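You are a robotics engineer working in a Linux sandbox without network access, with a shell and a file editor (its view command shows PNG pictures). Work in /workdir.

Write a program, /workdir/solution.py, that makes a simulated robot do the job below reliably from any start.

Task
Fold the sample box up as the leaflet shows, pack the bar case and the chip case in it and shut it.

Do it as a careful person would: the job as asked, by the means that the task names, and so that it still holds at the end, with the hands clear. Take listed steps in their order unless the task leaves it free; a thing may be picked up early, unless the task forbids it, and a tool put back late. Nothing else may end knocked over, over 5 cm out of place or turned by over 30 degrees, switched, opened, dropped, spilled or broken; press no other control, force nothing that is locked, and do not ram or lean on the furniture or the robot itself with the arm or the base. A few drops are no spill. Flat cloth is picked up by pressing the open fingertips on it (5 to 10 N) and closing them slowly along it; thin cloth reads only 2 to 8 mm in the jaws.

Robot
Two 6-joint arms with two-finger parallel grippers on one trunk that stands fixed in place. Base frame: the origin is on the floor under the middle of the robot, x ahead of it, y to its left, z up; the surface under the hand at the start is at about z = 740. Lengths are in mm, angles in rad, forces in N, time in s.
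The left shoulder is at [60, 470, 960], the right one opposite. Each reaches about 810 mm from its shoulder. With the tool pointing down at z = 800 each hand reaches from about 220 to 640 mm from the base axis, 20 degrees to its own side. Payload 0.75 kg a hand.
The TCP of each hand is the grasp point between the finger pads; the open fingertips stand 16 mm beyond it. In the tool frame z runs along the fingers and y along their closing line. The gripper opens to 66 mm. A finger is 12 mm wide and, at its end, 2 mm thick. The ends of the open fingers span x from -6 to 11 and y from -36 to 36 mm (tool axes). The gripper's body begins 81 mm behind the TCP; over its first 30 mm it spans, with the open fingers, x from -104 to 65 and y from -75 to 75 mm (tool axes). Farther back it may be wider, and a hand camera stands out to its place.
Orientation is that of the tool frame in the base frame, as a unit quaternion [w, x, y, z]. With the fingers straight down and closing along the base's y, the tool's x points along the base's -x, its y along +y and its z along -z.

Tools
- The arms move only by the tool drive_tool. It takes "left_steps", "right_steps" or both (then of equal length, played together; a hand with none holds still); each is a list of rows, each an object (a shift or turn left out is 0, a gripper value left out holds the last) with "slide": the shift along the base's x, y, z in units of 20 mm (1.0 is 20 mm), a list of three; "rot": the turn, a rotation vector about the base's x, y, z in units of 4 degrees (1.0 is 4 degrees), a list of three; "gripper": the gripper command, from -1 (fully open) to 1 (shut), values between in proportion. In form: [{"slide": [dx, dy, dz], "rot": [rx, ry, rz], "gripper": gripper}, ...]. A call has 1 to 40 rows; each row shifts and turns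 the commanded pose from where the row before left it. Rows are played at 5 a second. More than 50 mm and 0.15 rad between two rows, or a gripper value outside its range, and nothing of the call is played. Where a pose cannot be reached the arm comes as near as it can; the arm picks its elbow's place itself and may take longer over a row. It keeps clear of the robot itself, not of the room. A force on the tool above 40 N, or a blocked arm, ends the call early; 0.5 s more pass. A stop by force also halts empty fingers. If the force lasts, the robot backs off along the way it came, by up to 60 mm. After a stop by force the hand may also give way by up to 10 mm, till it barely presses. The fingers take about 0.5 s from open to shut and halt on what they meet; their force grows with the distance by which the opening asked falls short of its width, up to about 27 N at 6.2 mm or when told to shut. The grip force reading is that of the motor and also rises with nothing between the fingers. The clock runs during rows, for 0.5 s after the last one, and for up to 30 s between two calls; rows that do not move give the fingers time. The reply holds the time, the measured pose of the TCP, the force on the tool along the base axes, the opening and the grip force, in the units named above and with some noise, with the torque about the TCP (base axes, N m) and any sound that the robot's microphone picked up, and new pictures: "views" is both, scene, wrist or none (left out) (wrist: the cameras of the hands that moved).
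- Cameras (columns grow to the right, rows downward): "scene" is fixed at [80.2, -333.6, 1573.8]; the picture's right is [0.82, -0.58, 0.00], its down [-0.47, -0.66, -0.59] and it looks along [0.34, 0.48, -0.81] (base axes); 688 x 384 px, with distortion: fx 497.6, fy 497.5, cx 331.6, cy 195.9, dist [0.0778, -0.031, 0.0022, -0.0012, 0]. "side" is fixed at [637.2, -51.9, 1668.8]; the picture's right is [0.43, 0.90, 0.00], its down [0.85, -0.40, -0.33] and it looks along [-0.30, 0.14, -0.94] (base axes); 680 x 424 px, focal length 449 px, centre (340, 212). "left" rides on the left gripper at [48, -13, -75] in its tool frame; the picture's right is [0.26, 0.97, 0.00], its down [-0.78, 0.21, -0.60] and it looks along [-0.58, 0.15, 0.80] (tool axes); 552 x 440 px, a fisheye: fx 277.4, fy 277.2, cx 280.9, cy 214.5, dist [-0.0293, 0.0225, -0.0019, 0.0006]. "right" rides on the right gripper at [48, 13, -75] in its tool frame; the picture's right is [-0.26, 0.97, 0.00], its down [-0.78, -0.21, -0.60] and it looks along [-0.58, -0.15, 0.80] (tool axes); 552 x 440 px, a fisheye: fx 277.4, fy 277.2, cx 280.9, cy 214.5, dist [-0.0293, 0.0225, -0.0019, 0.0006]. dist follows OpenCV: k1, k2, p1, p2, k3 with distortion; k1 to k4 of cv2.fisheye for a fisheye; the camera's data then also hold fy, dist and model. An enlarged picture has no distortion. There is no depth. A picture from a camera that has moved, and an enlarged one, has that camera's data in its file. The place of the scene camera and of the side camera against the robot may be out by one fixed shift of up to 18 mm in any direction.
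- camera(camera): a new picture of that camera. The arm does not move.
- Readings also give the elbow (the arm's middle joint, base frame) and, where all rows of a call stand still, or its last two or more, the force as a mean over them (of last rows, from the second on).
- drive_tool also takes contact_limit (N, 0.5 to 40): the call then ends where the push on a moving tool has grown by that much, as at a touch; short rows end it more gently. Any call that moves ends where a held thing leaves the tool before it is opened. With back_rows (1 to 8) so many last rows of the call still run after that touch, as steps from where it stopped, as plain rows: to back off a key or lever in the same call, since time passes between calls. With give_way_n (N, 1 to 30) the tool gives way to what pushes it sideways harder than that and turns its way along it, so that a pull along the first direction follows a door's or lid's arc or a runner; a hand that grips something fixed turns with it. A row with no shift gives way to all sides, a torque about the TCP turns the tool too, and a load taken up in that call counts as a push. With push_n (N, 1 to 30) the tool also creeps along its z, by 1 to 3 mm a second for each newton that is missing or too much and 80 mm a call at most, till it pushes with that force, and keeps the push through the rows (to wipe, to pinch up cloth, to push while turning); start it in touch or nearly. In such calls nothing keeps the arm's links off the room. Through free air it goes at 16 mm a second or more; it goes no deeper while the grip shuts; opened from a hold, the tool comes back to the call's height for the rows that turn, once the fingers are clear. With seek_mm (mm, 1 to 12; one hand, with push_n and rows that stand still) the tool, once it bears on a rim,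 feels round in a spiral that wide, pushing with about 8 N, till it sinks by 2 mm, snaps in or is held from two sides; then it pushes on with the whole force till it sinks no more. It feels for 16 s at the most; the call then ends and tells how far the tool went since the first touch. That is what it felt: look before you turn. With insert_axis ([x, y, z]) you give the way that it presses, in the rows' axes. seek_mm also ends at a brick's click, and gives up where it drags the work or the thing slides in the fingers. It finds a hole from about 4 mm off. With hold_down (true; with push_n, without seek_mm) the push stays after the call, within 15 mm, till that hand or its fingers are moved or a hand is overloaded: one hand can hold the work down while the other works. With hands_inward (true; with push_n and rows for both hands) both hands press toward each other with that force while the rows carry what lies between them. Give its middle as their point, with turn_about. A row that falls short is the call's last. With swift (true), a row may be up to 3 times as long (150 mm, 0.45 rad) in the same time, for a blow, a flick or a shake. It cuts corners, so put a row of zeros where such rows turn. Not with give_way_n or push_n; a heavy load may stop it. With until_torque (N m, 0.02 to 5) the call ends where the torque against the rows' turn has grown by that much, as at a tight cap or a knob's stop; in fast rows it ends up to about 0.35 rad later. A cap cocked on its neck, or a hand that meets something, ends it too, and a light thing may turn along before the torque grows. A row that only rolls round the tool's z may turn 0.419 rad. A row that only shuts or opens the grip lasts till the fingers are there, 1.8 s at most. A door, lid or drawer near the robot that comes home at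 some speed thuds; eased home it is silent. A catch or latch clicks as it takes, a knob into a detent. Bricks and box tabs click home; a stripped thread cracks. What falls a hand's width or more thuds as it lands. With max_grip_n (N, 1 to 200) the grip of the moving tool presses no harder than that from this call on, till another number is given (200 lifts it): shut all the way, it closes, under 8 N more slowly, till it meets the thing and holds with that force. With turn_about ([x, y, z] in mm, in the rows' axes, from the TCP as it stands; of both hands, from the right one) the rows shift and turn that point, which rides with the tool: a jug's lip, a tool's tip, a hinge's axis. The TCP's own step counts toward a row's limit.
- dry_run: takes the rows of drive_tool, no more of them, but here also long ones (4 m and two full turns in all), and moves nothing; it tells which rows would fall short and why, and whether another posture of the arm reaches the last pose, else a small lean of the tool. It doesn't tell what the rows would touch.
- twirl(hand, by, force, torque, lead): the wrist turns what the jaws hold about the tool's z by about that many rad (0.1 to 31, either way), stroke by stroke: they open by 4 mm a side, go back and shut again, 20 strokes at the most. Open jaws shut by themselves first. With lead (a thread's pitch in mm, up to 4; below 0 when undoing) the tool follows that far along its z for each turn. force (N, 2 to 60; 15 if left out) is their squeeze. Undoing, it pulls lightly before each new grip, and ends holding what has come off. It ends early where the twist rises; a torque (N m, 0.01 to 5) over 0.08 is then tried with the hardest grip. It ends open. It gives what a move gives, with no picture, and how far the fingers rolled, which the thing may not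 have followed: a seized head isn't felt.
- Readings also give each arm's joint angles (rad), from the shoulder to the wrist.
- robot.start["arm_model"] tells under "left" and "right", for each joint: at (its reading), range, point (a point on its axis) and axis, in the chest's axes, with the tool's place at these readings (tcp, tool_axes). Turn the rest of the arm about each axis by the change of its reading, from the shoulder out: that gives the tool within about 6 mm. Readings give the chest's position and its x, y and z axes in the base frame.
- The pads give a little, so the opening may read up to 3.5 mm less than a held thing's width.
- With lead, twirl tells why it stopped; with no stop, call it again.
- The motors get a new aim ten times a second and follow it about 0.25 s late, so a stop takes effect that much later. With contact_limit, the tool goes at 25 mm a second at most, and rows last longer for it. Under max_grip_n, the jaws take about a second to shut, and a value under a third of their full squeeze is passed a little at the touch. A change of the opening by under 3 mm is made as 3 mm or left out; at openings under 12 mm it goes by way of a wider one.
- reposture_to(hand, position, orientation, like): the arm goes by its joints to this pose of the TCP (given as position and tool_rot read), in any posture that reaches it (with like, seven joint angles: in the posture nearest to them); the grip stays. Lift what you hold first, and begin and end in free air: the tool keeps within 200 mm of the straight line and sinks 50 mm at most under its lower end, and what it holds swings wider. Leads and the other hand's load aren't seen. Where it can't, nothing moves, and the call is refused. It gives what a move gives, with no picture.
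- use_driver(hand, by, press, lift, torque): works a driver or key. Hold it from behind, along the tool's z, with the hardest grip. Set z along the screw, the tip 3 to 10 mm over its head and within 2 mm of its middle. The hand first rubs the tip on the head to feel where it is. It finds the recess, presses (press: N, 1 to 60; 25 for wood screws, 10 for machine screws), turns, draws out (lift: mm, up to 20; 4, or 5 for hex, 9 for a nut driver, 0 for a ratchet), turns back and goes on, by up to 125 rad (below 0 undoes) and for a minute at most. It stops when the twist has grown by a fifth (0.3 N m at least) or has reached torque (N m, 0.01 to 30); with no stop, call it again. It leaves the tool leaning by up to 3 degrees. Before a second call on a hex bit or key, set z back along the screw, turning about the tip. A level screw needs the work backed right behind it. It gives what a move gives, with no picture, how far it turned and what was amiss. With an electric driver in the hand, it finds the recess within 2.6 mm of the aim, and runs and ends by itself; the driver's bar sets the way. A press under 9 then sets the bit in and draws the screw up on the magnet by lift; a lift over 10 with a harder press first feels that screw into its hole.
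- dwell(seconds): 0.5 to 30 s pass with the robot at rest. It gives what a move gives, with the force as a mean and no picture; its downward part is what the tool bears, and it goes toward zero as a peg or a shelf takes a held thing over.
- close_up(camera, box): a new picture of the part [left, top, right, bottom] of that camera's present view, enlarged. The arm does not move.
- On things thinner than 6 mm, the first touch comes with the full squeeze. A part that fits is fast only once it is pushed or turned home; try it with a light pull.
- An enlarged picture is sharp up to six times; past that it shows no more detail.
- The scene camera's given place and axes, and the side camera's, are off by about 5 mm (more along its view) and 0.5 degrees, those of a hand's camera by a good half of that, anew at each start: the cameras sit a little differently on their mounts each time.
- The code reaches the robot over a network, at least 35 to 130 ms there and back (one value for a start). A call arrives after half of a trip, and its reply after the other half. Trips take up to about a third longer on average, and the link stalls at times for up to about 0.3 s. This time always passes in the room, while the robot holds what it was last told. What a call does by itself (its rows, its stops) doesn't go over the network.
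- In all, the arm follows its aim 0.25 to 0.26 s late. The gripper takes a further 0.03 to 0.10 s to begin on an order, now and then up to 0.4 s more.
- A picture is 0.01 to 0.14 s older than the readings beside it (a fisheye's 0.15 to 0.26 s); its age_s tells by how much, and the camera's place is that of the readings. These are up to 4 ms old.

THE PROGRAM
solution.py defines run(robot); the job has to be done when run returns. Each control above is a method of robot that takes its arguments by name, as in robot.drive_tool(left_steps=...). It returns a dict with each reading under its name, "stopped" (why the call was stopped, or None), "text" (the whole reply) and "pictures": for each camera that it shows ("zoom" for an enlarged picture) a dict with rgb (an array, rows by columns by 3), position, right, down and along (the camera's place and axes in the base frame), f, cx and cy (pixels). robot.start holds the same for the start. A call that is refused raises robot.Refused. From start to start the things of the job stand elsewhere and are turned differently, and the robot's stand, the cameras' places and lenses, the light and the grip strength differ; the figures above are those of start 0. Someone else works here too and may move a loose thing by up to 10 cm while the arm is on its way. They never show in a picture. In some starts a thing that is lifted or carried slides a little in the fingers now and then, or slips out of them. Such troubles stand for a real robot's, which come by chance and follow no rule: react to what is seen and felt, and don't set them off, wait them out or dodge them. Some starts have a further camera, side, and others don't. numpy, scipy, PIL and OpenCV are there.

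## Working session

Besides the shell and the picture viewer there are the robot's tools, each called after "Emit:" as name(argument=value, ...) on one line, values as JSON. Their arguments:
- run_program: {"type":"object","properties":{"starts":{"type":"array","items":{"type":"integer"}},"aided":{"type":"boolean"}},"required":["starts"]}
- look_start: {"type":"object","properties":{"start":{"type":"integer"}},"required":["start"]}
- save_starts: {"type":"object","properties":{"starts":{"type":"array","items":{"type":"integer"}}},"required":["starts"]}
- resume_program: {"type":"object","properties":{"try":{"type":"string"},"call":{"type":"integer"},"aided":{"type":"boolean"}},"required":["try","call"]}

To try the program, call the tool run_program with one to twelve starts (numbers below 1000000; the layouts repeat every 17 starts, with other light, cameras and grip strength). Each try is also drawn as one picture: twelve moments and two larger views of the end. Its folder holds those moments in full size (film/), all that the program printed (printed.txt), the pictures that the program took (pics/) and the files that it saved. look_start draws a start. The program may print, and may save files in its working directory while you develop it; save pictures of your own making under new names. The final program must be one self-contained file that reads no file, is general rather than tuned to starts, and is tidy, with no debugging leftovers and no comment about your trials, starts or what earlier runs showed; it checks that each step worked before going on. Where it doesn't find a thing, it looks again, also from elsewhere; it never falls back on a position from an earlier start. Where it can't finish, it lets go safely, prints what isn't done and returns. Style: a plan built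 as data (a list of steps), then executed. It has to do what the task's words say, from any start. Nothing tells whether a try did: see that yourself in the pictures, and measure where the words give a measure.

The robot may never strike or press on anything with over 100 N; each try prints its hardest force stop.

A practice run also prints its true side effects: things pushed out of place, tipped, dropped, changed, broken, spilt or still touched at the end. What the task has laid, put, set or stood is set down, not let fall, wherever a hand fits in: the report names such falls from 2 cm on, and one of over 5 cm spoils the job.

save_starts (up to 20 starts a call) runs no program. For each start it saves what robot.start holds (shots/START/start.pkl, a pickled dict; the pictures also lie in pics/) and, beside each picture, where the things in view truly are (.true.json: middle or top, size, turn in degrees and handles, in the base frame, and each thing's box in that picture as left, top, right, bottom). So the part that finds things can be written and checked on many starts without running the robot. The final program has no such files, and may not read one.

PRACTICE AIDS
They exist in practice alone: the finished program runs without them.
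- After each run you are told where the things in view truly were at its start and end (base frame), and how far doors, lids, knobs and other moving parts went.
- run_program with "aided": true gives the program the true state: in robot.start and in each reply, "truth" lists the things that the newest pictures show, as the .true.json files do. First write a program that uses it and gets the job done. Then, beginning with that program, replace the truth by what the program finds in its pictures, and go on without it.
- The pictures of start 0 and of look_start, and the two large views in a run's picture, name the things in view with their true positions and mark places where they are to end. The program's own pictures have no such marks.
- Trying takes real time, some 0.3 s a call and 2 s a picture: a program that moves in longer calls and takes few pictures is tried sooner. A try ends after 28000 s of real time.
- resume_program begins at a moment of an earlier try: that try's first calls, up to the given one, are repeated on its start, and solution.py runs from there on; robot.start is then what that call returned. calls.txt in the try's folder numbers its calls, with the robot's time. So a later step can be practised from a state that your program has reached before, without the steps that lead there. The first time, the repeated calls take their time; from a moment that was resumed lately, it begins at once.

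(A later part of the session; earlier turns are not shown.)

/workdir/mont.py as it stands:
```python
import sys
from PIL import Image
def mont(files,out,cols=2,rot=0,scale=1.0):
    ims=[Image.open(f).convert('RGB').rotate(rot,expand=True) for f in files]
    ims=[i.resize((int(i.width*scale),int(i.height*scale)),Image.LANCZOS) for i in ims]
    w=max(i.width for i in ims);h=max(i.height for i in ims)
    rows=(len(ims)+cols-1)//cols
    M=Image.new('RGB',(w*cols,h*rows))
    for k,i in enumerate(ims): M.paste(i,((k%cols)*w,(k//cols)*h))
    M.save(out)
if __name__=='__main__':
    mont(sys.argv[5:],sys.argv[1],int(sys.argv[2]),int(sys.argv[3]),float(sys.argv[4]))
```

View /workdir/a.png

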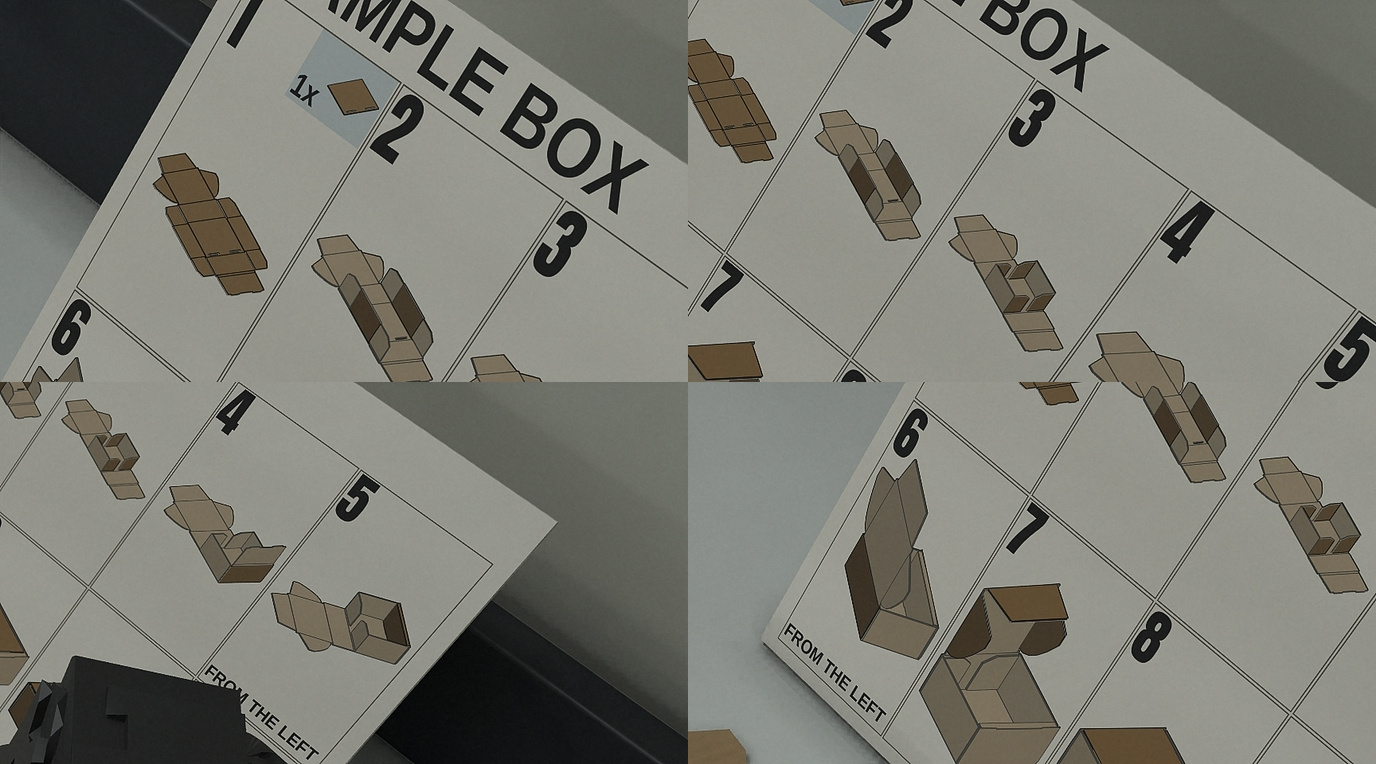

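View /workdir/b.png

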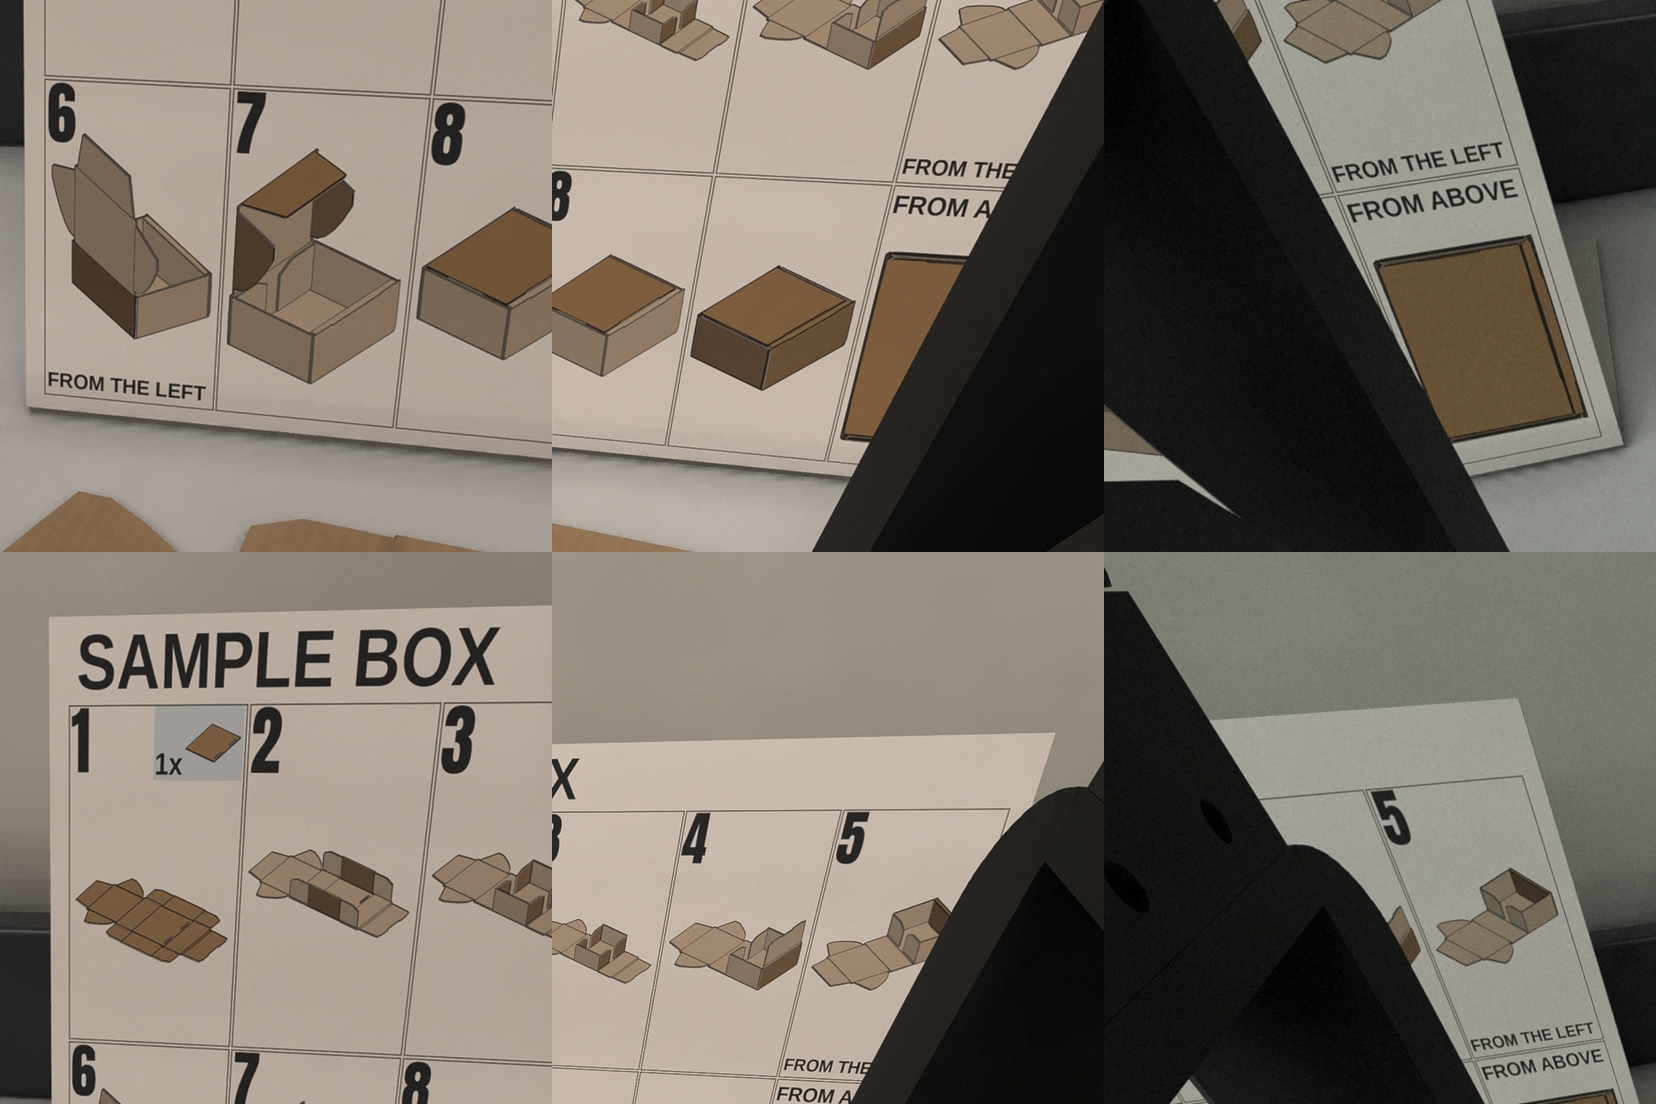

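View /workdir/runs/002_start0/pics/011_zoom.png

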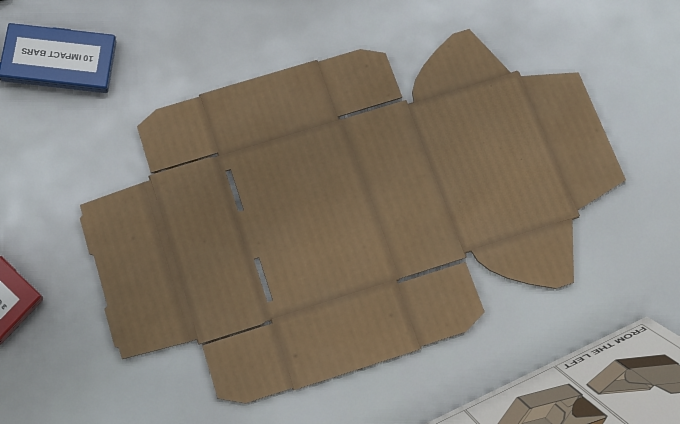

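```bash
cd /workdir; cat > t.py <<'E'
import json,glob,pickle,numpy as np
for s in range(17):
    T={}
    for f in glob.glob(f'shots/{s}/pics/*.true.json'):
        d=json.load(open(f))
        if isinstance(d,dict): d=d.get('things',d)
        for t in d: T[t['name']]=t
    st=pickle.load(open(f'shots/{s}/start.pkl','rb'))
    b=T['sample box']
    print(s,b['centre'],b['size'],b['yaw'],'| bar',*[T.get('bar case',{}).get(k) for k in('centre','size','yaw')],'| chip',*[T.get('chip case',{}).get(k) for k in('centre','size','yaw')],[k for k in T if not k.startswith('sample box') and 'case' not in k], list(st['pictures']))
    if s in(0,1):
        for k,t in T.items(): print('   ',t)
    print('      ',st['left_position'],st['right_position'],st['chest position'],np.round(st['pictures']['scene']['position']),st['arm_model']['left']['point'][1])
E
python3 t.py; python3 mont.py a.png 3 0 0.85 shots/{1,2,3,4,5,6,7,8,9,10,11,12}/pics/000_scene.png
```

```text
0 [482.0, 92.0, 741.0] [143.0, 113.0, 3.0] -8.0 | bar [266.0, -41.0, 748.0] [95.0, 50.0, 16.0] -122.0 | chip [425.0, -170.0, 748.0] [80.0, 52.0, 16.0] -157.0 [] ['scene', 'right', 'left', 'side']
    {'name': 'sample box', 'centre': [482.0, 92.0, 741.0], 'size': [143.0, 113.0, 3.0], 'yaw': -8.0, 'tilt': 0, 'foot_top_z': [740.0, 743.0], 'box': [182, 110, 278, 214]}
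    {'name': 'bar case', 'centre': [266.0, -41.0, 748.0], 'size': [95.0, 50.0, 16.0], 'yaw': -122.0, 'tilt': 0, 'foot_top_z': [740.0, 756.0], 'box': [82, -41, 194, 63]}
    {'name': 'sample box inside', 'top': [483.0, 94.0, 743.0], 'size': [116.0, 76.0], 'yaw': -8.0}
    {'name': 'chip case', 'centre': [425.0, -170.0, 748.0], 'size': [80.0, 52.0, 16.0], 'yaw': -157.0, 'tilt': 0, 'foot_top_z': [740.0, 756.0], 'box': [35, 87, 97, 158]}
    {'name': 'sample box left side', 'centre': [383.0, 106.0, 741.0], 'moves': 'turns', 'axis': [0.14, 0.99, 0.0], 'pivot': [412.0, 102.0, 741.0], 'now': -0.0, 'shut_open': [90.0, 0.0], 'box': [197, 70, 291, 137]}
    {'name': 'sample box left back ear', 'centre': [394.0, 188.0, 741.0], 'handles': [[409.0, 209.0, 741.0]], 'moves': 'turns', 'axis': [0.99, -0.14, 0.0], 'pivot': [389.0, 159.0, 741.0], 'now': 0.0, 'shut_open': [90.0, 0.0], 'box': [276, 97, 330, 145]}
    {'name': 'sample box left front ear', 'centre': [371.0, 24.0, 741.0], 'handles': [[380.0, 0.0, 741.0]], 'moves': 'turns', 'axis': [-0.99, 0.14, 0.0], 'pivot': [375.0, 53.0, 741.0], 'now': -0.0, 'shut_open': [90.0, 0.0], 'box': [156, 65, 209, 116]}
    {'name': 'sample box inner wall', 'centre': [462.0, -57.0, 741.0], 'handles': [[459.0, -77.0, 741.0]], 'moves': 'turns', 'axis': [-0.99, 0.14, 0.0], 'pivot': [466.0, -28.0, 741.0], 'now': -0.0, 'shut_open': [90.0, 0.0], 'box': [108, 96, 153, 151]}
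    {'name': 'sample box wall top', 'centre': [466.0, -25.0, 741.0], 'moves': 'turns', 'axis': [-0.99, 0.14, 0.0], 'pivot': [467.0, -21.0, 741.0], 'now': -0.0, 'shut_open': [90.0, 0.0], 'box': [147, 106, 156, 143]}
    {'name': 'sample box left lid wing', 'centre': [420.0, 271.0, 741.0], 'handles': [[400.0, 289.0, 741.0]], 'moves': 'turns', 'axis': [0.14, 0.99, 0.0], 'pivot': [439.0, 266.0, 741.0], 'now': 0.0, 'shut_open': [90.0, 0.0], 'box': [320, 130, 379, 169]}
    {'name': 'sample box back wall', 'centre': [494.0, 177.0, 741.0], 'moves': 'turns', 'axis': [0.99, -0.14, 0.0], 'pivot': [490.0, 148.0, 741.0], 'now': -0.0, 'shut_open': [90.0, 0.0], 'box': [251, 136, 319, 222]}
    {'name': 'sample box front wall', 'centre': [471.0, 7.0, 741.0], 'moves': 'turns', 'axis': [-0.99, 0.14, 0.0], 'pivot': [475.0, 36.0, 741.0], 'now': -0.0, 'shut_open': [90.0, 0.0], 'box': [148, 100, 198, 200]}
    {'name': 'sample box lid', 'centre': [505.0, 257.0, 741.0], 'moves': 'turns', 'axis': [0.99, -0.14, 0.0], 'pivot': [498.0, 206.0, 741.0], 'now': -0.0, 'shut_open': [90.0, 0.0], 'box': [285, 149, 378, 234]}
    {'name': 'sample box right front ear', 'centre': [571.0, -4.0, 741.0], 'handles': [[563.0, -25.0, 741.0]], 'moves': 'turns', 'axis': [-0.99, 0.14, 0.0], 'pivot': [575.0, 25.0, 741.0], 'now': -0.0, 'shut_open': [90.0, 0.0], 'box': [164, 198, 183, 226]}
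    {'name': 'sample box right side', 'centre': [582.0, 78.0, 741.0], 'moves': 'turns', 'axis': [-0.14, -0.99, 0.0], 'pivot': [553.0, 82.0, 741.0], 'now': -0.0, 'shut_open': [90.0, 0.0], 'box': [181, 199, 248, 239]}
    {'name': 'sample box right back ear', 'centre': [593.0, 160.0, 741.0], 'handles': [[592.0, 183.0, 741.0]], 'moves': 'turns', 'axis': [0.99, -0.14, 0.0], 'pivot': [590.0, 131.0, 741.0], 'now': 0.0, 'shut_open': [90.0, 0.0], 'box': [240, 216, 282, 243]}
       [328.8, 131.3, 1020.9] [378.0, -178.4, 1003.8] [-0.1, 0.0, 959.9] [  80. -334. 1574.] [60.0, 470.0, 0.0]
1 [285.0, 24.0, 741.0] [143.0, 113.0, 3.0] 10.0 | bar [325.0, -248.0, 748.0] [95.0, 50.0, 16.0] -12.0 | chip [439.0, -207.0, 748.0] [80.0, 52.0, 16.0] -74.0 [] ['scene', 'right', 'left', 'side']
    {'name': 'sample box', 'centre': [285.0, 24.0, 741.0], 'size': [143.0, 113.0, 3.0], 'yaw': 10.0, 'tilt': 0, 'foot_top_z': [740.0, 743.0], 'box': [208, -32, 344, 100]}
    {'name': 'bar case', 'centre': [325.0, -248.0, 748.0], 'size': [95.0, 50.0, 16.0], 'yaw': -12.0, 'tilt': 0, 'foot_top_z': [740.0, 756.0], 'box': [25, -18, 101, 91]}
    {'name': 'sample box inside', 'top': [285.0, 26.0, 743.0], 'size': [116.0, 76.0], 'yaw': 10.0}
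    {'name': 'chip case', 'centre': [439.0, -207.0, 748.0], 'size': [80.0, 52.0, 16.0], 'yaw': -74.0, 'tilt': 0, 'foot_top_z': [740.0, 756.0], 'box': [47, 94, 112, 147]}
    {'name': 'sample box right side', 'centre': [384.0, 41.0, 741.0], 'moves': 'turns', 'axis': [0.17, -0.99, 0.0], 'pivot': [356.0, 36.0, 741.0], 'now': -0.0, 'shut_open': [90.0, 0.0], 'box': [212, 85, 310, 144]}
    {'name': 'sample box right back ear', 'centre': [371.0, 122.0, 741.0], 'handles': [[363.0, 144.0, 741.0]], 'moves': 'turns', 'axis': [0.99, 0.17, 0.0], 'pivot': [376.0, 94.0, 741.0], 'now': 0.0, 'shut_open': [90.0, 0.0], 'box': [301, 99, 360, 147]}
    {'name': 'sample box back wall', 'centre': [271.0, 109.0, 741.0], 'moves': 'turns', 'axis': [0.99, 0.17, 0.0], 'pivot': [276.0, 80.0, 741.0], 'now': -0.0, 'shut_open': [90.0, 0.0], 'box': [305, -22, 404, 111]}
    {'name': 'sample box right front ear', 'centre': [398.0, -40.0, 741.0], 'handles': [[398.0, -63.0, 741.0]], 'moves': 'turns', 'axis': [-0.99, -0.17, 0.0], 'pivot': [394.0, -11.0, 741.0], 'now': -0.0, 'shut_open': [90.0, 0.0], 'box': [162, 84, 217, 136]}
    {'name': 'sample box front wall', 'centre': [299.0, -60.0, 741.0], 'moves': 'turns', 'axis': [-0.99, -0.17, 0.0], 'pivot': [295.0, -31.0, 741.0], 'now': -0.0, 'shut_open': [90.0, 0.0], 'box': [144, -38, 230, 97]}
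    {'name': 'sample box wall top', 'centre': [305.0, -92.0, 741.0], 'moves': 'turns', 'axis': [-0.99, -0.17, 0.0], 'pivot': [304.0, -89.0, 741.0], 'now': -0.0, 'shut_open': [90.0, 0.0], 'box': [140, -31, 191, 89]}
    {'name': 'sample box right lid wing', 'centre': [343.0, 205.0, 741.0], 'handles': [[362.0, 224.0, 741.0]], 'moves': 'turns', 'axis': [0.17, -0.99, 0.0], 'pivot': [324.0, 199.0, 741.0], 'now': 0.0, 'shut_open': [90.0, 0.0], 'box': [363, 103, 432, 154]}
    {'name': 'sample box lid', 'centre': [258.0, 188.0, 741.0], 'moves': 'turns', 'axis': [0.99, 0.17, 0.0], 'pivot': [266.0, 137.0, 741.0], 'now': -0.0, 'shut_open': [90.0, 0.0], 'box': [345, -10, 480, 130]}
    {'name': 'sample box left side', 'centre': [186.0, 8.0, 741.0], 'moves': 'turns', 'axis': [-0.17, 0.99, 0.0], 'pivot': [215.0, 13.0, 741.0], 'now': -0.0, 'shut_open': [90.0, 0.0], 'box': [224, -75, 338, -20]}
    {'name': 'sample box left back ear', 'centre': [172.0, 89.0, 741.0], 'handles': [[180.0, 113.0, 741.0]], 'moves': 'turns', 'axis': [0.99, 0.17, 0.0], 'pivot': [177.0, 60.0, 741.0], 'now': 0.0, 'shut_open': [90.0, 0.0], 'box': [323, -53, 390, -8]}
    {'name': 'sample box inner wall', 'centre': [310.0, -124.0, 741.0], 'handles': [[313.0, -144.0, 741.0]], 'moves': 'turns', 'axis': [-0.99, -0.17, 0.0], 'pivot': [305.0, -95.0, 741.0], 'now': -0.0, 'shut_open': [90.0, 0.0], 'box': [91, -33, 187, 98]}
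    {'name': 'sample box left front ear', 'centre': [200.0, -74.0, 741.0], 'handles': [[215.0, -94.0, 741.0]], 'moves': 'turns', 'axis': [-0.99, -0.17, 0.0], 'pivot': [194.0, -45.0, 741.0], 'now': -0.0, 'shut_open': [90.0, 0.0], 'box': [166, -77, 236, -23]}
       [349.8, 50.5, 988.8] [449.0, -380.7, 1010.7] [-0.0, 0.1, 960.0] [ 119. -490. 1592.] [60.0, 470.0, 0.0]
2 [371.0, 103.0, 741.0] [143.0, 113.0, 3.0] -3.0 | bar [460.0, -229.0, 748.0] [95.0, 50.0, 16.0] 35.0 | chip [613.0, -116.0, 748.0] [80.0, 52.0, 16.0] 148.0 [] ['scene', 'right', 'left', 'side']
       [338.8, 101.8, 998.5] [325.6, -139.0, 1044.9] [0.1, -0.1, 960.0] [-282.  589. 1688.] [60.0, 470.0, 0.0]
3 [309.0, 235.0, 741.0] [143.0, 113.0, 3.0] 37.0 | bar [381.0, -103.0, 748.0] [95.0, 50.0, 16.0] -110.0 | chip [494.0, 5.0, 748.0] [80.0, 52.0, 16.0] 81.0 [] ['scene', 'right', 'left', 'side']
       [330.6, 256.8, 1067.4] [352.2, -35.6, 982.1] [0.0, 0.0, 959.9] [ 298. -591. 1371.] [60.0, 470.0, 0.0]
4 [351.0, 203.0, 741.0] [143.0, 113.0, 3.0] 45.0 | bar [333.0, -92.0, 748.0] [95.0, 50.0, 16.0] 66.0 | chip [450.0, -86.0, 748.0] [80.0, 52.0, 16.0] 143.0 [] ['scene', 'right', 'left', 'side']
       [373.0, 262.2, 1075.0] [279.1, -79.5, 1059.0] [-0.1, -0.0, 960.0] [  92.  758. 1431.] [60.0, 470.0, 0.0]
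5 [378.0, 77.0, 741.0] [143.0, 113.0, 3.0] 33.0 | bar [264.0, -126.0, 748.0] [95.0, 50.0, 16.0] 172.0 | chip [366.0, -234.0, 748.0] [80.0, 52.0, 16.0] -71.0 [] ['scene', 'right', 'left', 'side']
       [283.6, 59.6, 1070.7] [314.2, -163.9, 1052.5] [-0.2, -0.0, 960.0] [-443.  535. 2180.] [60.0, 470.0, 0.0]
6 [306.0, 83.0, 741.0] [143.0, 113.0, 3.0] 29.0 | bar [277.0, -234.0, 748.0] [95.0, 50.0, 16.0] 40.0 | chip [403.0, -196.0, 748.0] [80.0, 52.0, 16.0] 48.0 [] ['scene', 'right', 'left', 'side']
       [345.2, 80.8, 1024.0] [261.1, -125.9, 1074.7] [-0.3, 0.0, 960.1] [ 616.  630. 1396.] [60.0, 470.0, 0.0]
7 [364.0, 42.0, 741.0] [143.0, 113.0, 3.0] 19.0 | bar [386.0, -187.0, 748.0] [95.0, 50.0, 16.0] -135.0 | chip [572.0, -190.0, 748.0] [80.0, 52.0, 16.0] -52.0 [] ['scene', 'right', 'left', 'side']
       [340.7, 96.6, 986.9] [392.3, -261.8, 981.7] [0.0, 0.2, 960.1] [-112. -373. 1465.] [60.0, 470.0, 0.0]
8 [306.0, 80.0, 741.0] [143.0, 113.0, 3.0] -22.0 | bar [371.0, -176.0, 748.0] [95.0, 50.0, 16.0] 140.0 | chip [514.0, -49.0, 748.0] [80.0, 52.0, 16.0] -119.0 [] ['scene', 'right', 'left', 'side']
       [327.5, 135.5, 1025.9] [314.8, -163.6, 1067.0] [-0.0, 0.0, 960.0] [ 759.  589. 1343.] [60.0, 470.0, 0.0]
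9 [267.0, 46.0, 741.0] [143.0, 113.0, 3.0] 36.0 | bar [317.0, -196.0, 748.0] [95.0, 50.0, 16.0] -127.0 | chip [479.0, -71.0, 748.0] [80.0, 52.0, 16.0] -40.0 [] ['scene', 'right', 'left', 'side']
       [339.1, 103.7, 1030.2] [327.4, -135.1, 1034.6] [-0.1, -0.0, 959.8] [ 741. -600. 1050.] [60.0, 470.0, 0.0]
10 [464.0, 90.0, 741.0] [143.0, 113.0, 3.0] -26.0 | bar [354.0, -173.0, 748.0] [95.0, 50.0, 16.0] -145.0 | chip [600.0, -103.0, 748.0] [80.0, 52.0, 16.0] -177.0 [] ['scene', 'right', 'left', 'side']
       [341.4, 94.4, 1009.3] [377.0, -181.2, 995.8] [-0.2, -0.1, 959.9] [  227. -1316.  1712.] [60.0, 470.0, 0.0]
11 [429.0, 132.0, 741.0] [143.0, 113.0, 3.0] 14.0 | bar [560.0, -152.0, 748.0] [95.0, 50.0, 16.0] 158.0 | chip [363.0, -133.0, 748.0] [80.0, 52.0, 16.0] 108.0 [] ['scene', 'right', 'left', 'side']
       [322.4, 147.6, 1004.9] [315.3, -161.8, 1051.3] [-0.0, 0.1, 960.0] [ -10. -271. 1581.] [60.0, 470.0, 0.0]
12 [479.0, 96.0, 741.0] [143.0, 113.0, 3.0] 6.0 | bar [380.0, -255.0, 748.0] [95.0, 50.0, 16.0] -8.0 | chip [323.0, -84.0, 748.0] [80.0, 52.0, 16.0] 1.0 [] ['scene', 'right', 'left', 'side']
       [320.6, 149.7, 1049.1] [333.3, -120.3, 1039.3] [0.0, -0.0, 960.0] [ 173.  944. 1632.] [60.0, 470.0, 0.0]
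13 [324.0, 120.0, 741.0] [143.0, 113.0, 3.0] -2.0 | bar [367.0, -175.0, 748.0] [95.0, 50.0, 16.0] -153.0 | chip [540.0, -120.0, 748.0] [80.0, 52.0, 16.0] -175.0 [] ['scene', 'right', 'left', 'side']
       [268.2, 110.5, 1071.8] [321.2, -149.2, 1015.1] [0.2, -0.1, 960.1] [  59. -292. 1567.] [60.0, 470.0, 0.0]
14 [307.0, 132.0, 741.0] [143.0, 113.0, 3.0] -7.0 | bar [312.0, -156.0, 748.0] [95.0, 50.0, 16.0] 10.0 | chip [448.0, -99.0, 748.0] [80.0, 52.0, 16.0] 133.0 [] ['scene', 'right', 'left', 'side']
       [369.0, 197.2, 1027.2] [328.1, -134.4, 1041.3] [-0.1, -0.1, 960.0] [ 206.  738. 1385.] [60.0, 470.0, 0.0]
15 [482.0, 217.0, 741.0] [143.0, 113.0, 3.0] 162.0 | bar [377.0, -118.0, 748.0] [95.0, 50.0, 16.0] 175.0 | chip [505.0, -125.0, 748.0] [80.0, 52.0, 16.0] -88.0 [] ['scene', 'right', 'left', 'side']
       [304.0, 182.2, 1075.9] [278.4, -80.5, 1069.0] [0.1, -0.0, 960.1] [ 147.  741. 1363.] [60.0, 470.0, 0.0]
16 [523.0, 218.0, 741.0] [143.0, 113.0, 3.0] -22.0 | bar [328.0, -10.0, 748.0] [95.0, 50.0, 16.0] 92.0 | chip [596.0, -53.0, 748.0] [80.0, 52.0, 16.0] 110.0 [] ['scene', 'right', 'left', 'side']
       [454.8, 367.2, 1029.6] [375.6, -648.6, 1006.4] [0.2, -0.1, 959.8] [-113. -476. 1737.] [60.0, 470.0, 0.0]
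```

View /workdir/a.png

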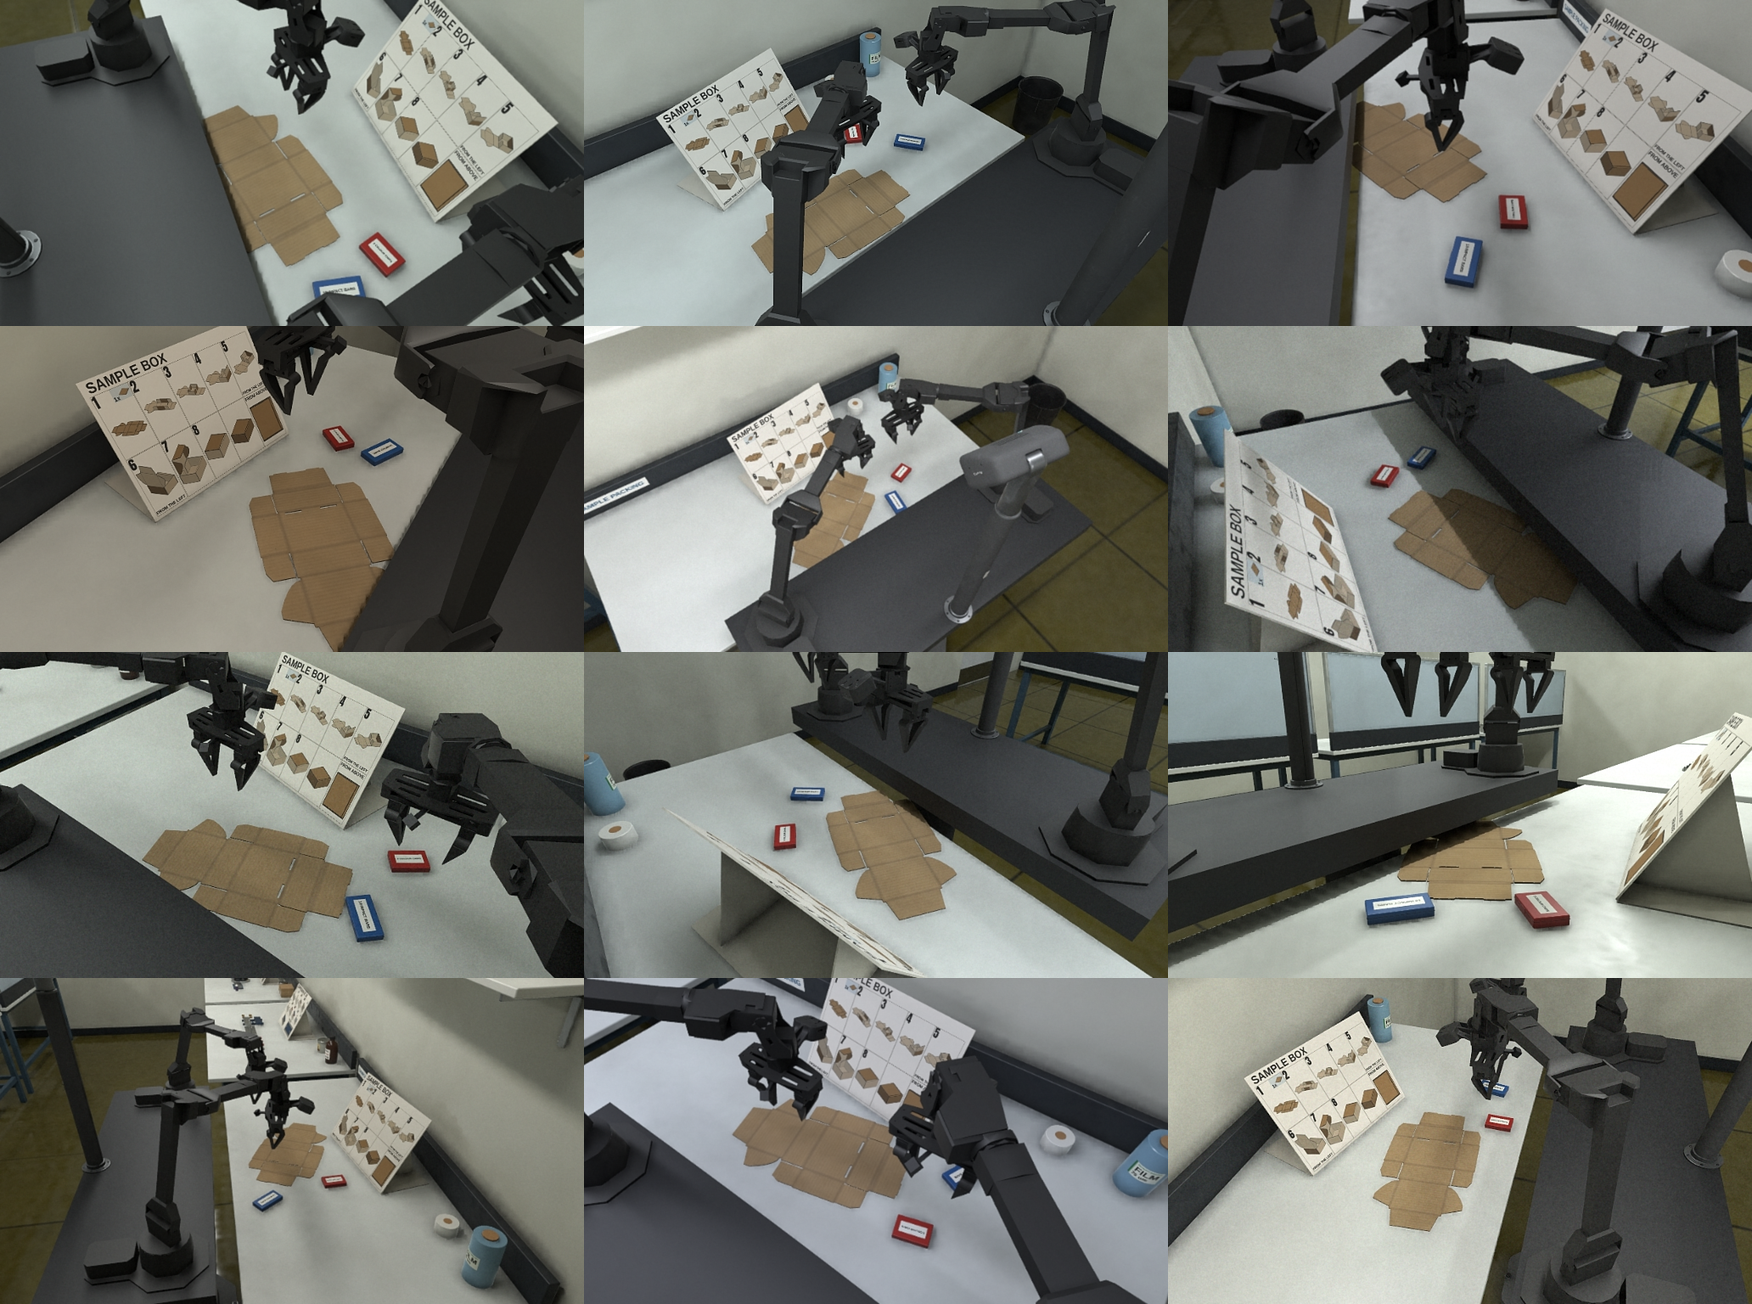

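```bash
cd /workdir; python3 mont.py a.png 4 0 0.68 shots/{1,2,3,4,5,6,7,8,9,10,11,12,13,14,15,16}/pics/000_side.png; python3 -c "
import pickle,numpy as np
for s in range(17):
    st=pickle.load(open(f'shots/{s}/start.pkl','rb'))
    print(s,st['pictures']['side']['position'],st['pictures']['side']['f'],st['pictures']['side']['rgb'].shape,st['pictures']['scene']['rgb'].shape,st['pictures']['left']['rgb'].shape,st['pictures']['left']['f'],st['pictures']['left'].get('model'),st['left_tool_rot'],st['right_tool_rot'])
"; pip list 2>/dev/null
```

```text
0 [ 637.2  -51.9 1668.8] 449.0 (424, 680, 3) (384, 688, 3) (440, 552, 3) 277.4 fisheye [-0.004, 0.002, 1.0, 0.005] [-0.004, -0.001, 1.0, -0.004]
1 [ 110.1  175.9 1694.4] 531.3 (424, 680, 3) (384, 688, 3) (440, 552, 3) 277.4 fisheye [-0.005, 0.001, 1.0, 0.005] [-0.005, -0.001, 1.0, -0.002]
2 [ 123.2 -118.7 2045.4] 582.5 (424, 680, 3) (384, 688, 3) (440, 552, 3) 277.4 fisheye [-0.004, 0.001, 1.0, 0.005] [-0.003, 0.0, 1.0, -0.005]
3 [ 104.6  117.4 1759.4] 456.0 (424, 680, 3) (384, 688, 3) (440, 552, 3) 277.4 fisheye [-0.003, 0.001, 1.0, 0.003] [-0.003, -0.001, 1.0, -0.005]
4 [4.0000e-01 1.1790e+02 2.0547e+03] 582.5 (424, 680, 3) (384, 688, 3) (440, 552, 3) 277.4 fisheye [-0.005, 0.001, 1.0, 0.003] [-0.003, -0.001, 1.0, -0.004]
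5 [ 375.3  116.6 2063.9] 582.5 (424, 680, 3) (384, 688, 3) (440, 552, 3) 277.4 fisheye [-0.004, 0.001, 1.0, 0.006] [-0.003, 0.0, 1.0, -0.004]
6 [ 145.1   61.4 1731.9] 523.6 (424, 680, 3) (384, 688, 3) (440, 552, 3) 277.4 fisheye [-0.004, 0.001, 1.0, 0.006] [-0.003, -0.001, 1.0, -0.004]
7 [ 206.   120.1 1739.5] 496.2 (424, 680, 3) (384, 688, 3) (440, 552, 3) 277.4 fisheye [-0.003, 0.001, 1.0, 0.006] [-0.004, -0.001, 1.0, -0.003]
8 [ -28.4  295.  1996.5] 582.5 (424, 680, 3) (384, 688, 3) (440, 552, 3) 277.4 fisheye [-0.004, 0.001, 1.0, 0.005] [-0.002, 0.0, 1.0, -0.004]
9 [ 133.8   43.2 1725.1] 526.7 (424, 680, 3) (384, 688, 3) (440, 552, 3) 277.4 fisheye [-0.003, 0.001, 1.0, 0.005] [-0.004, -0.001, 1.0, -0.005]
10 [ 548.8  201.4 1754.6] 437.4 (424, 680, 3) (384, 688, 3) (440, 552, 3) 277.4 fisheye [-0.004, 0.001, 1.0, 0.006] [-0.003, -0.001, 1.0, -0.004]
11 [ 619.2  255.  2080.1] 582.5 (424, 680, 3) (384, 688, 3) (440, 552, 3) 277.4 fisheye [-0.003, 0.001, 1.0, 0.004] [-0.003, -0.001, 1.0, -0.004]
12 [ 333.1  266.  1707.6] 454.4 (424, 680, 3) (384, 688, 3) (440, 552, 3) 277.4 fisheye [-0.004, 0.0, 1.0, 0.004] [-0.004, -0.001, 1.0, -0.005]
13 [ 565.9   78.2 2050. ] 582.5 (424, 680, 3) (384, 688, 3) (440, 552, 3) 277.4 fisheye [-0.003, 0.001, 1.0, 0.005] [-0.003, -0.001, 1.0, -0.004]
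14 [-140.8  113.3 1962.6] 582.5 (424, 680, 3) (384, 688, 3) (440, 552, 3) 277.4 fisheye [-0.003, 0.001, 1.0, 0.003] [-0.004, 0.001, 1.0, -0.005]
15 [ 299.1   94.9 1714.2] 479.3 (424, 680, 3) (384, 688, 3) (440, 552, 3) 277.4 fisheye [-0.004, 0.0, 1.0, 0.004] [-0.003, 0.0, 1.0, -0.005]
16 [ 137.3   57.9 1918.1] 487.7 (424, 680, 3) (384, 688, 3) (440, 552, 3) 277.4 fisheye [-0.004, 0.003, 1.0, 0.002] [-0.017, 0.001, 1.0, 0.009]
```

View /workdir/a.png

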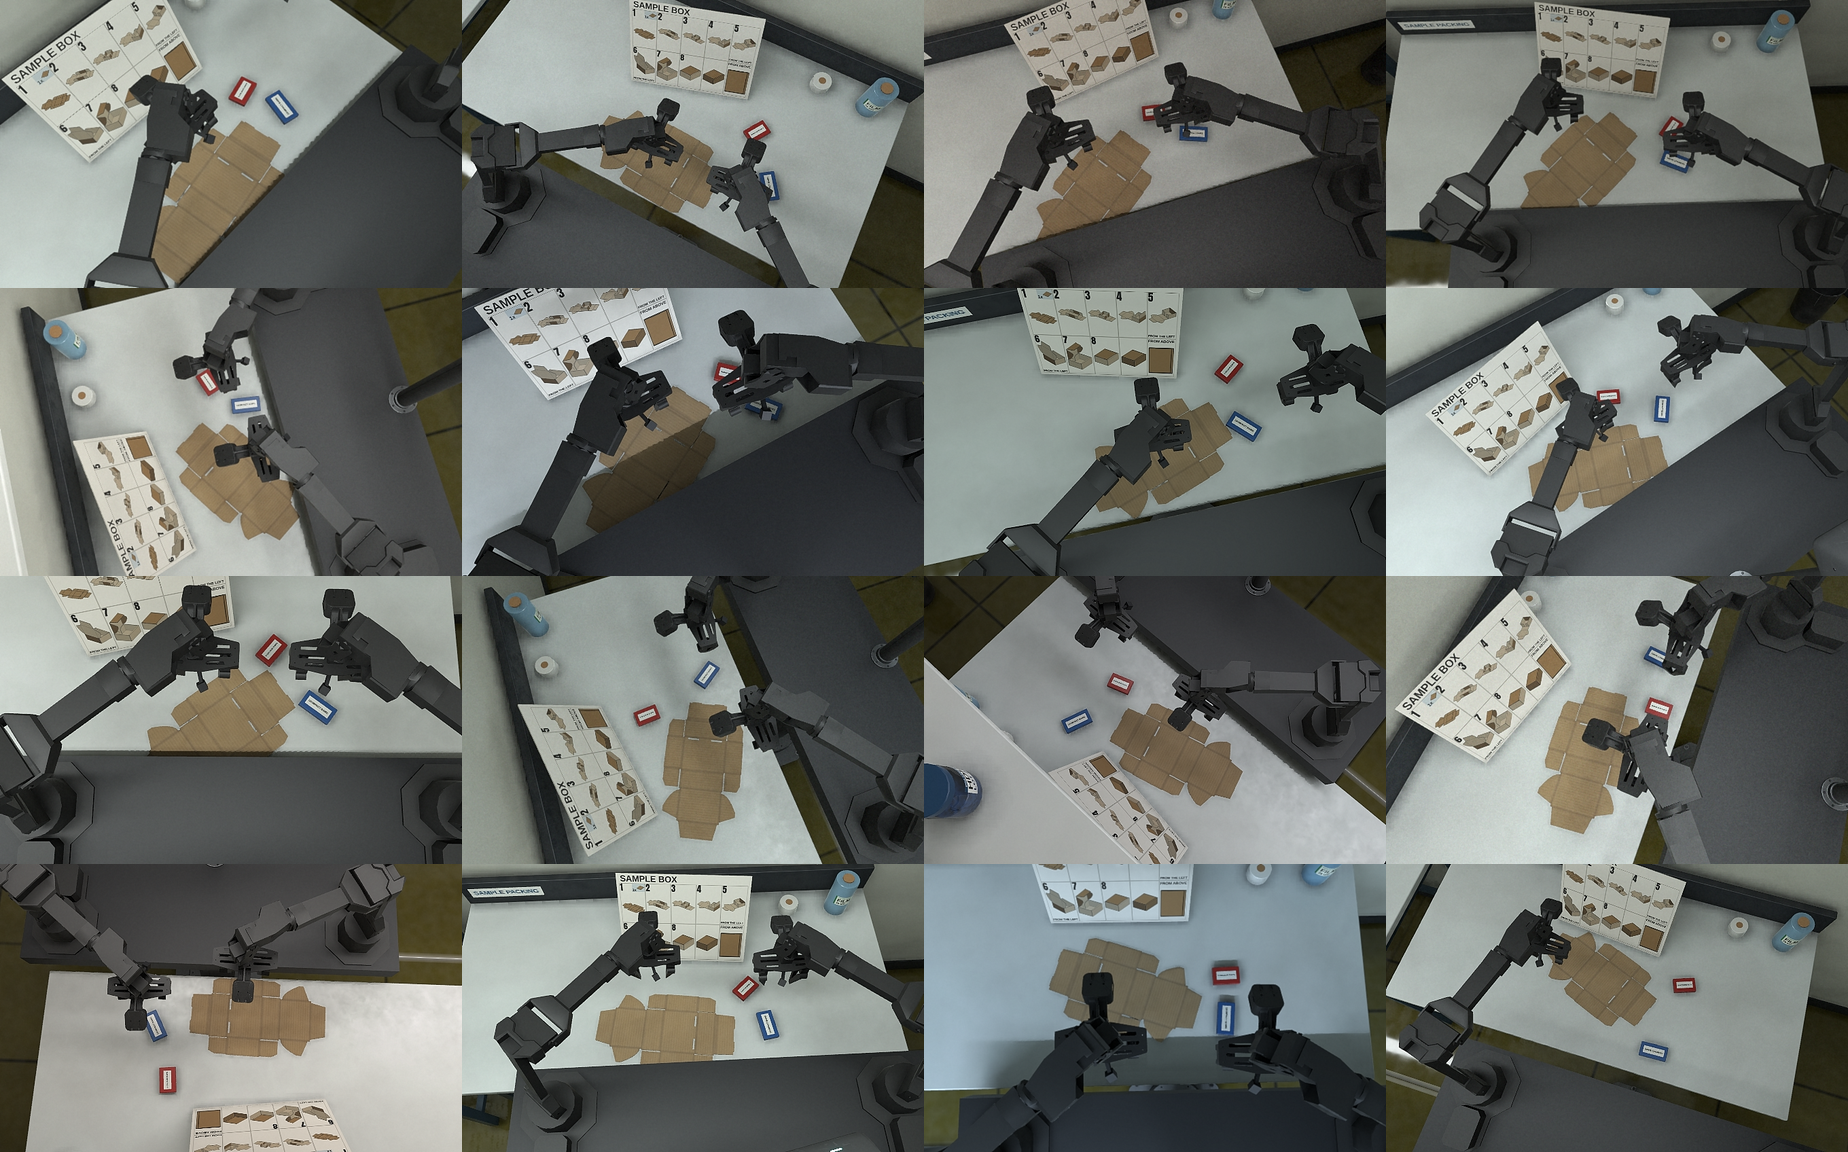

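```bash
cd /workdir; cat > dev.py <<'E'
import json,numpy as np,cv2
from PIL import Image
def load(p):
    c=json.load(open(p+'.json')); c={k:(np.array(v) if isinstance(v,list) else v) for k,v in c.items()}
    c['rgb']=np.array(Image.open(p+'.png').convert('RGB')); return c
def project(c,P):
    P=np.asarray(P,float); d=P-c['position']
    x=d@c['right'];y=d@c['down'];z=d@c['along']
    m=c.get('model')
    if m=='fisheye':
        r=np.hypot(x,y);th=np.arctan2(r,z);k=c['dist']
        td=th*(1+k[0]*th**2+k[1]*th**4+k[2]*th**6+k[3]*th**8);s=td/np.maximum(r,1e-9);a,b=x*s,y*s
    else:
        a,b=x/z,y/z
        if m=='radial':
            k1,k2,p1,p2,k3=c['dist'];r2=a*a+b*b;s=1+k1*r2+k2*r2**2+k3*r2**3
            a,b=a*s+2*p1*a*b+p2*(r2+2*a*a),b*s+p1*(r2+2*b*b)+2*p2*a*b
    return np.stack([c['cx']+c['f']*a,c['cy']+c.get('fy',c['f'])*b],-1)
def rect(c,o,yaw,u0,u1,v0,v1,res,z):
    u=np.arange(u0,u1,res);v=np.arange(v1,v0,-res);U,V=np.meshgrid(u,v)
    a=np.radians(yaw);P=np.stack([o[0]+U*np.cos(a)-V*np.sin(a),o[1]+U*np.sin(a)+V*np.cos(a),U*0+z],-1)
    q=project(c,P).astype(np.float32)
    return cv2.remap(c['rgb'],q[...,0],q[...,1],cv2.INTER_CUBIC)
E
python3 - <<'E'
from dev import *
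import json
T=[t for t in json.load(open('shots/0/pics/000_side.true.json'))]
for s in (0,10,11):
  T={t['name']:t for t in json.load(open(f'shots/{s}/pics/000_side.true.json'))}
  b=T['sample box'];o=np.array(b['centre']);ax=np.array(T['sample box lid']['centre'])-np.array(T['sample box inner wall']['centre']);a=np.arctan2(ax[1],ax[0])-np.pi/2
  R=np.array([[np.cos(a),np.sin(a)],[-np.sin(a),np.cos(a)]])
  print(s,np.degrees(a))
  for k,t in T.items():
    if 'pivot' in t: print('  ',k,'c',np.round(R@(np.array(t['centre'])-o)[:2],1),'p',np.round(R@(np.array(t['pivot'])-o)[:2],1),[np.round(R@(np.array(h)-o)[:2],1) for h in t.get('handles',[])])
c=load('runs/002_start0/pics/011_zoom')
im=rect(c,[482,92],-8,-160,160,-210,300,0.4,743)
for u in range(-160,160,20):
    x=int((u+160)/.4);cv2.line(im,(x,0),(x,10),(255,0,0));cv2.putText(im,str(u),(x,22),0,.35,(255,0,0))
for v in range(-200,300,20):
    y=int((300-v)/.4);cv2.line(im,(0,y),(10,y),(255,0,0));cv2.putText(im,str(v),(12,y),0,.35,(255,0,0))
Image.fromarray(im).save('a.png')
E
```

```text
Traceback (most recent call last):
  File "<stdin>", line 5, in <module>
TypeError: string indices must be integers, not 'str'
```

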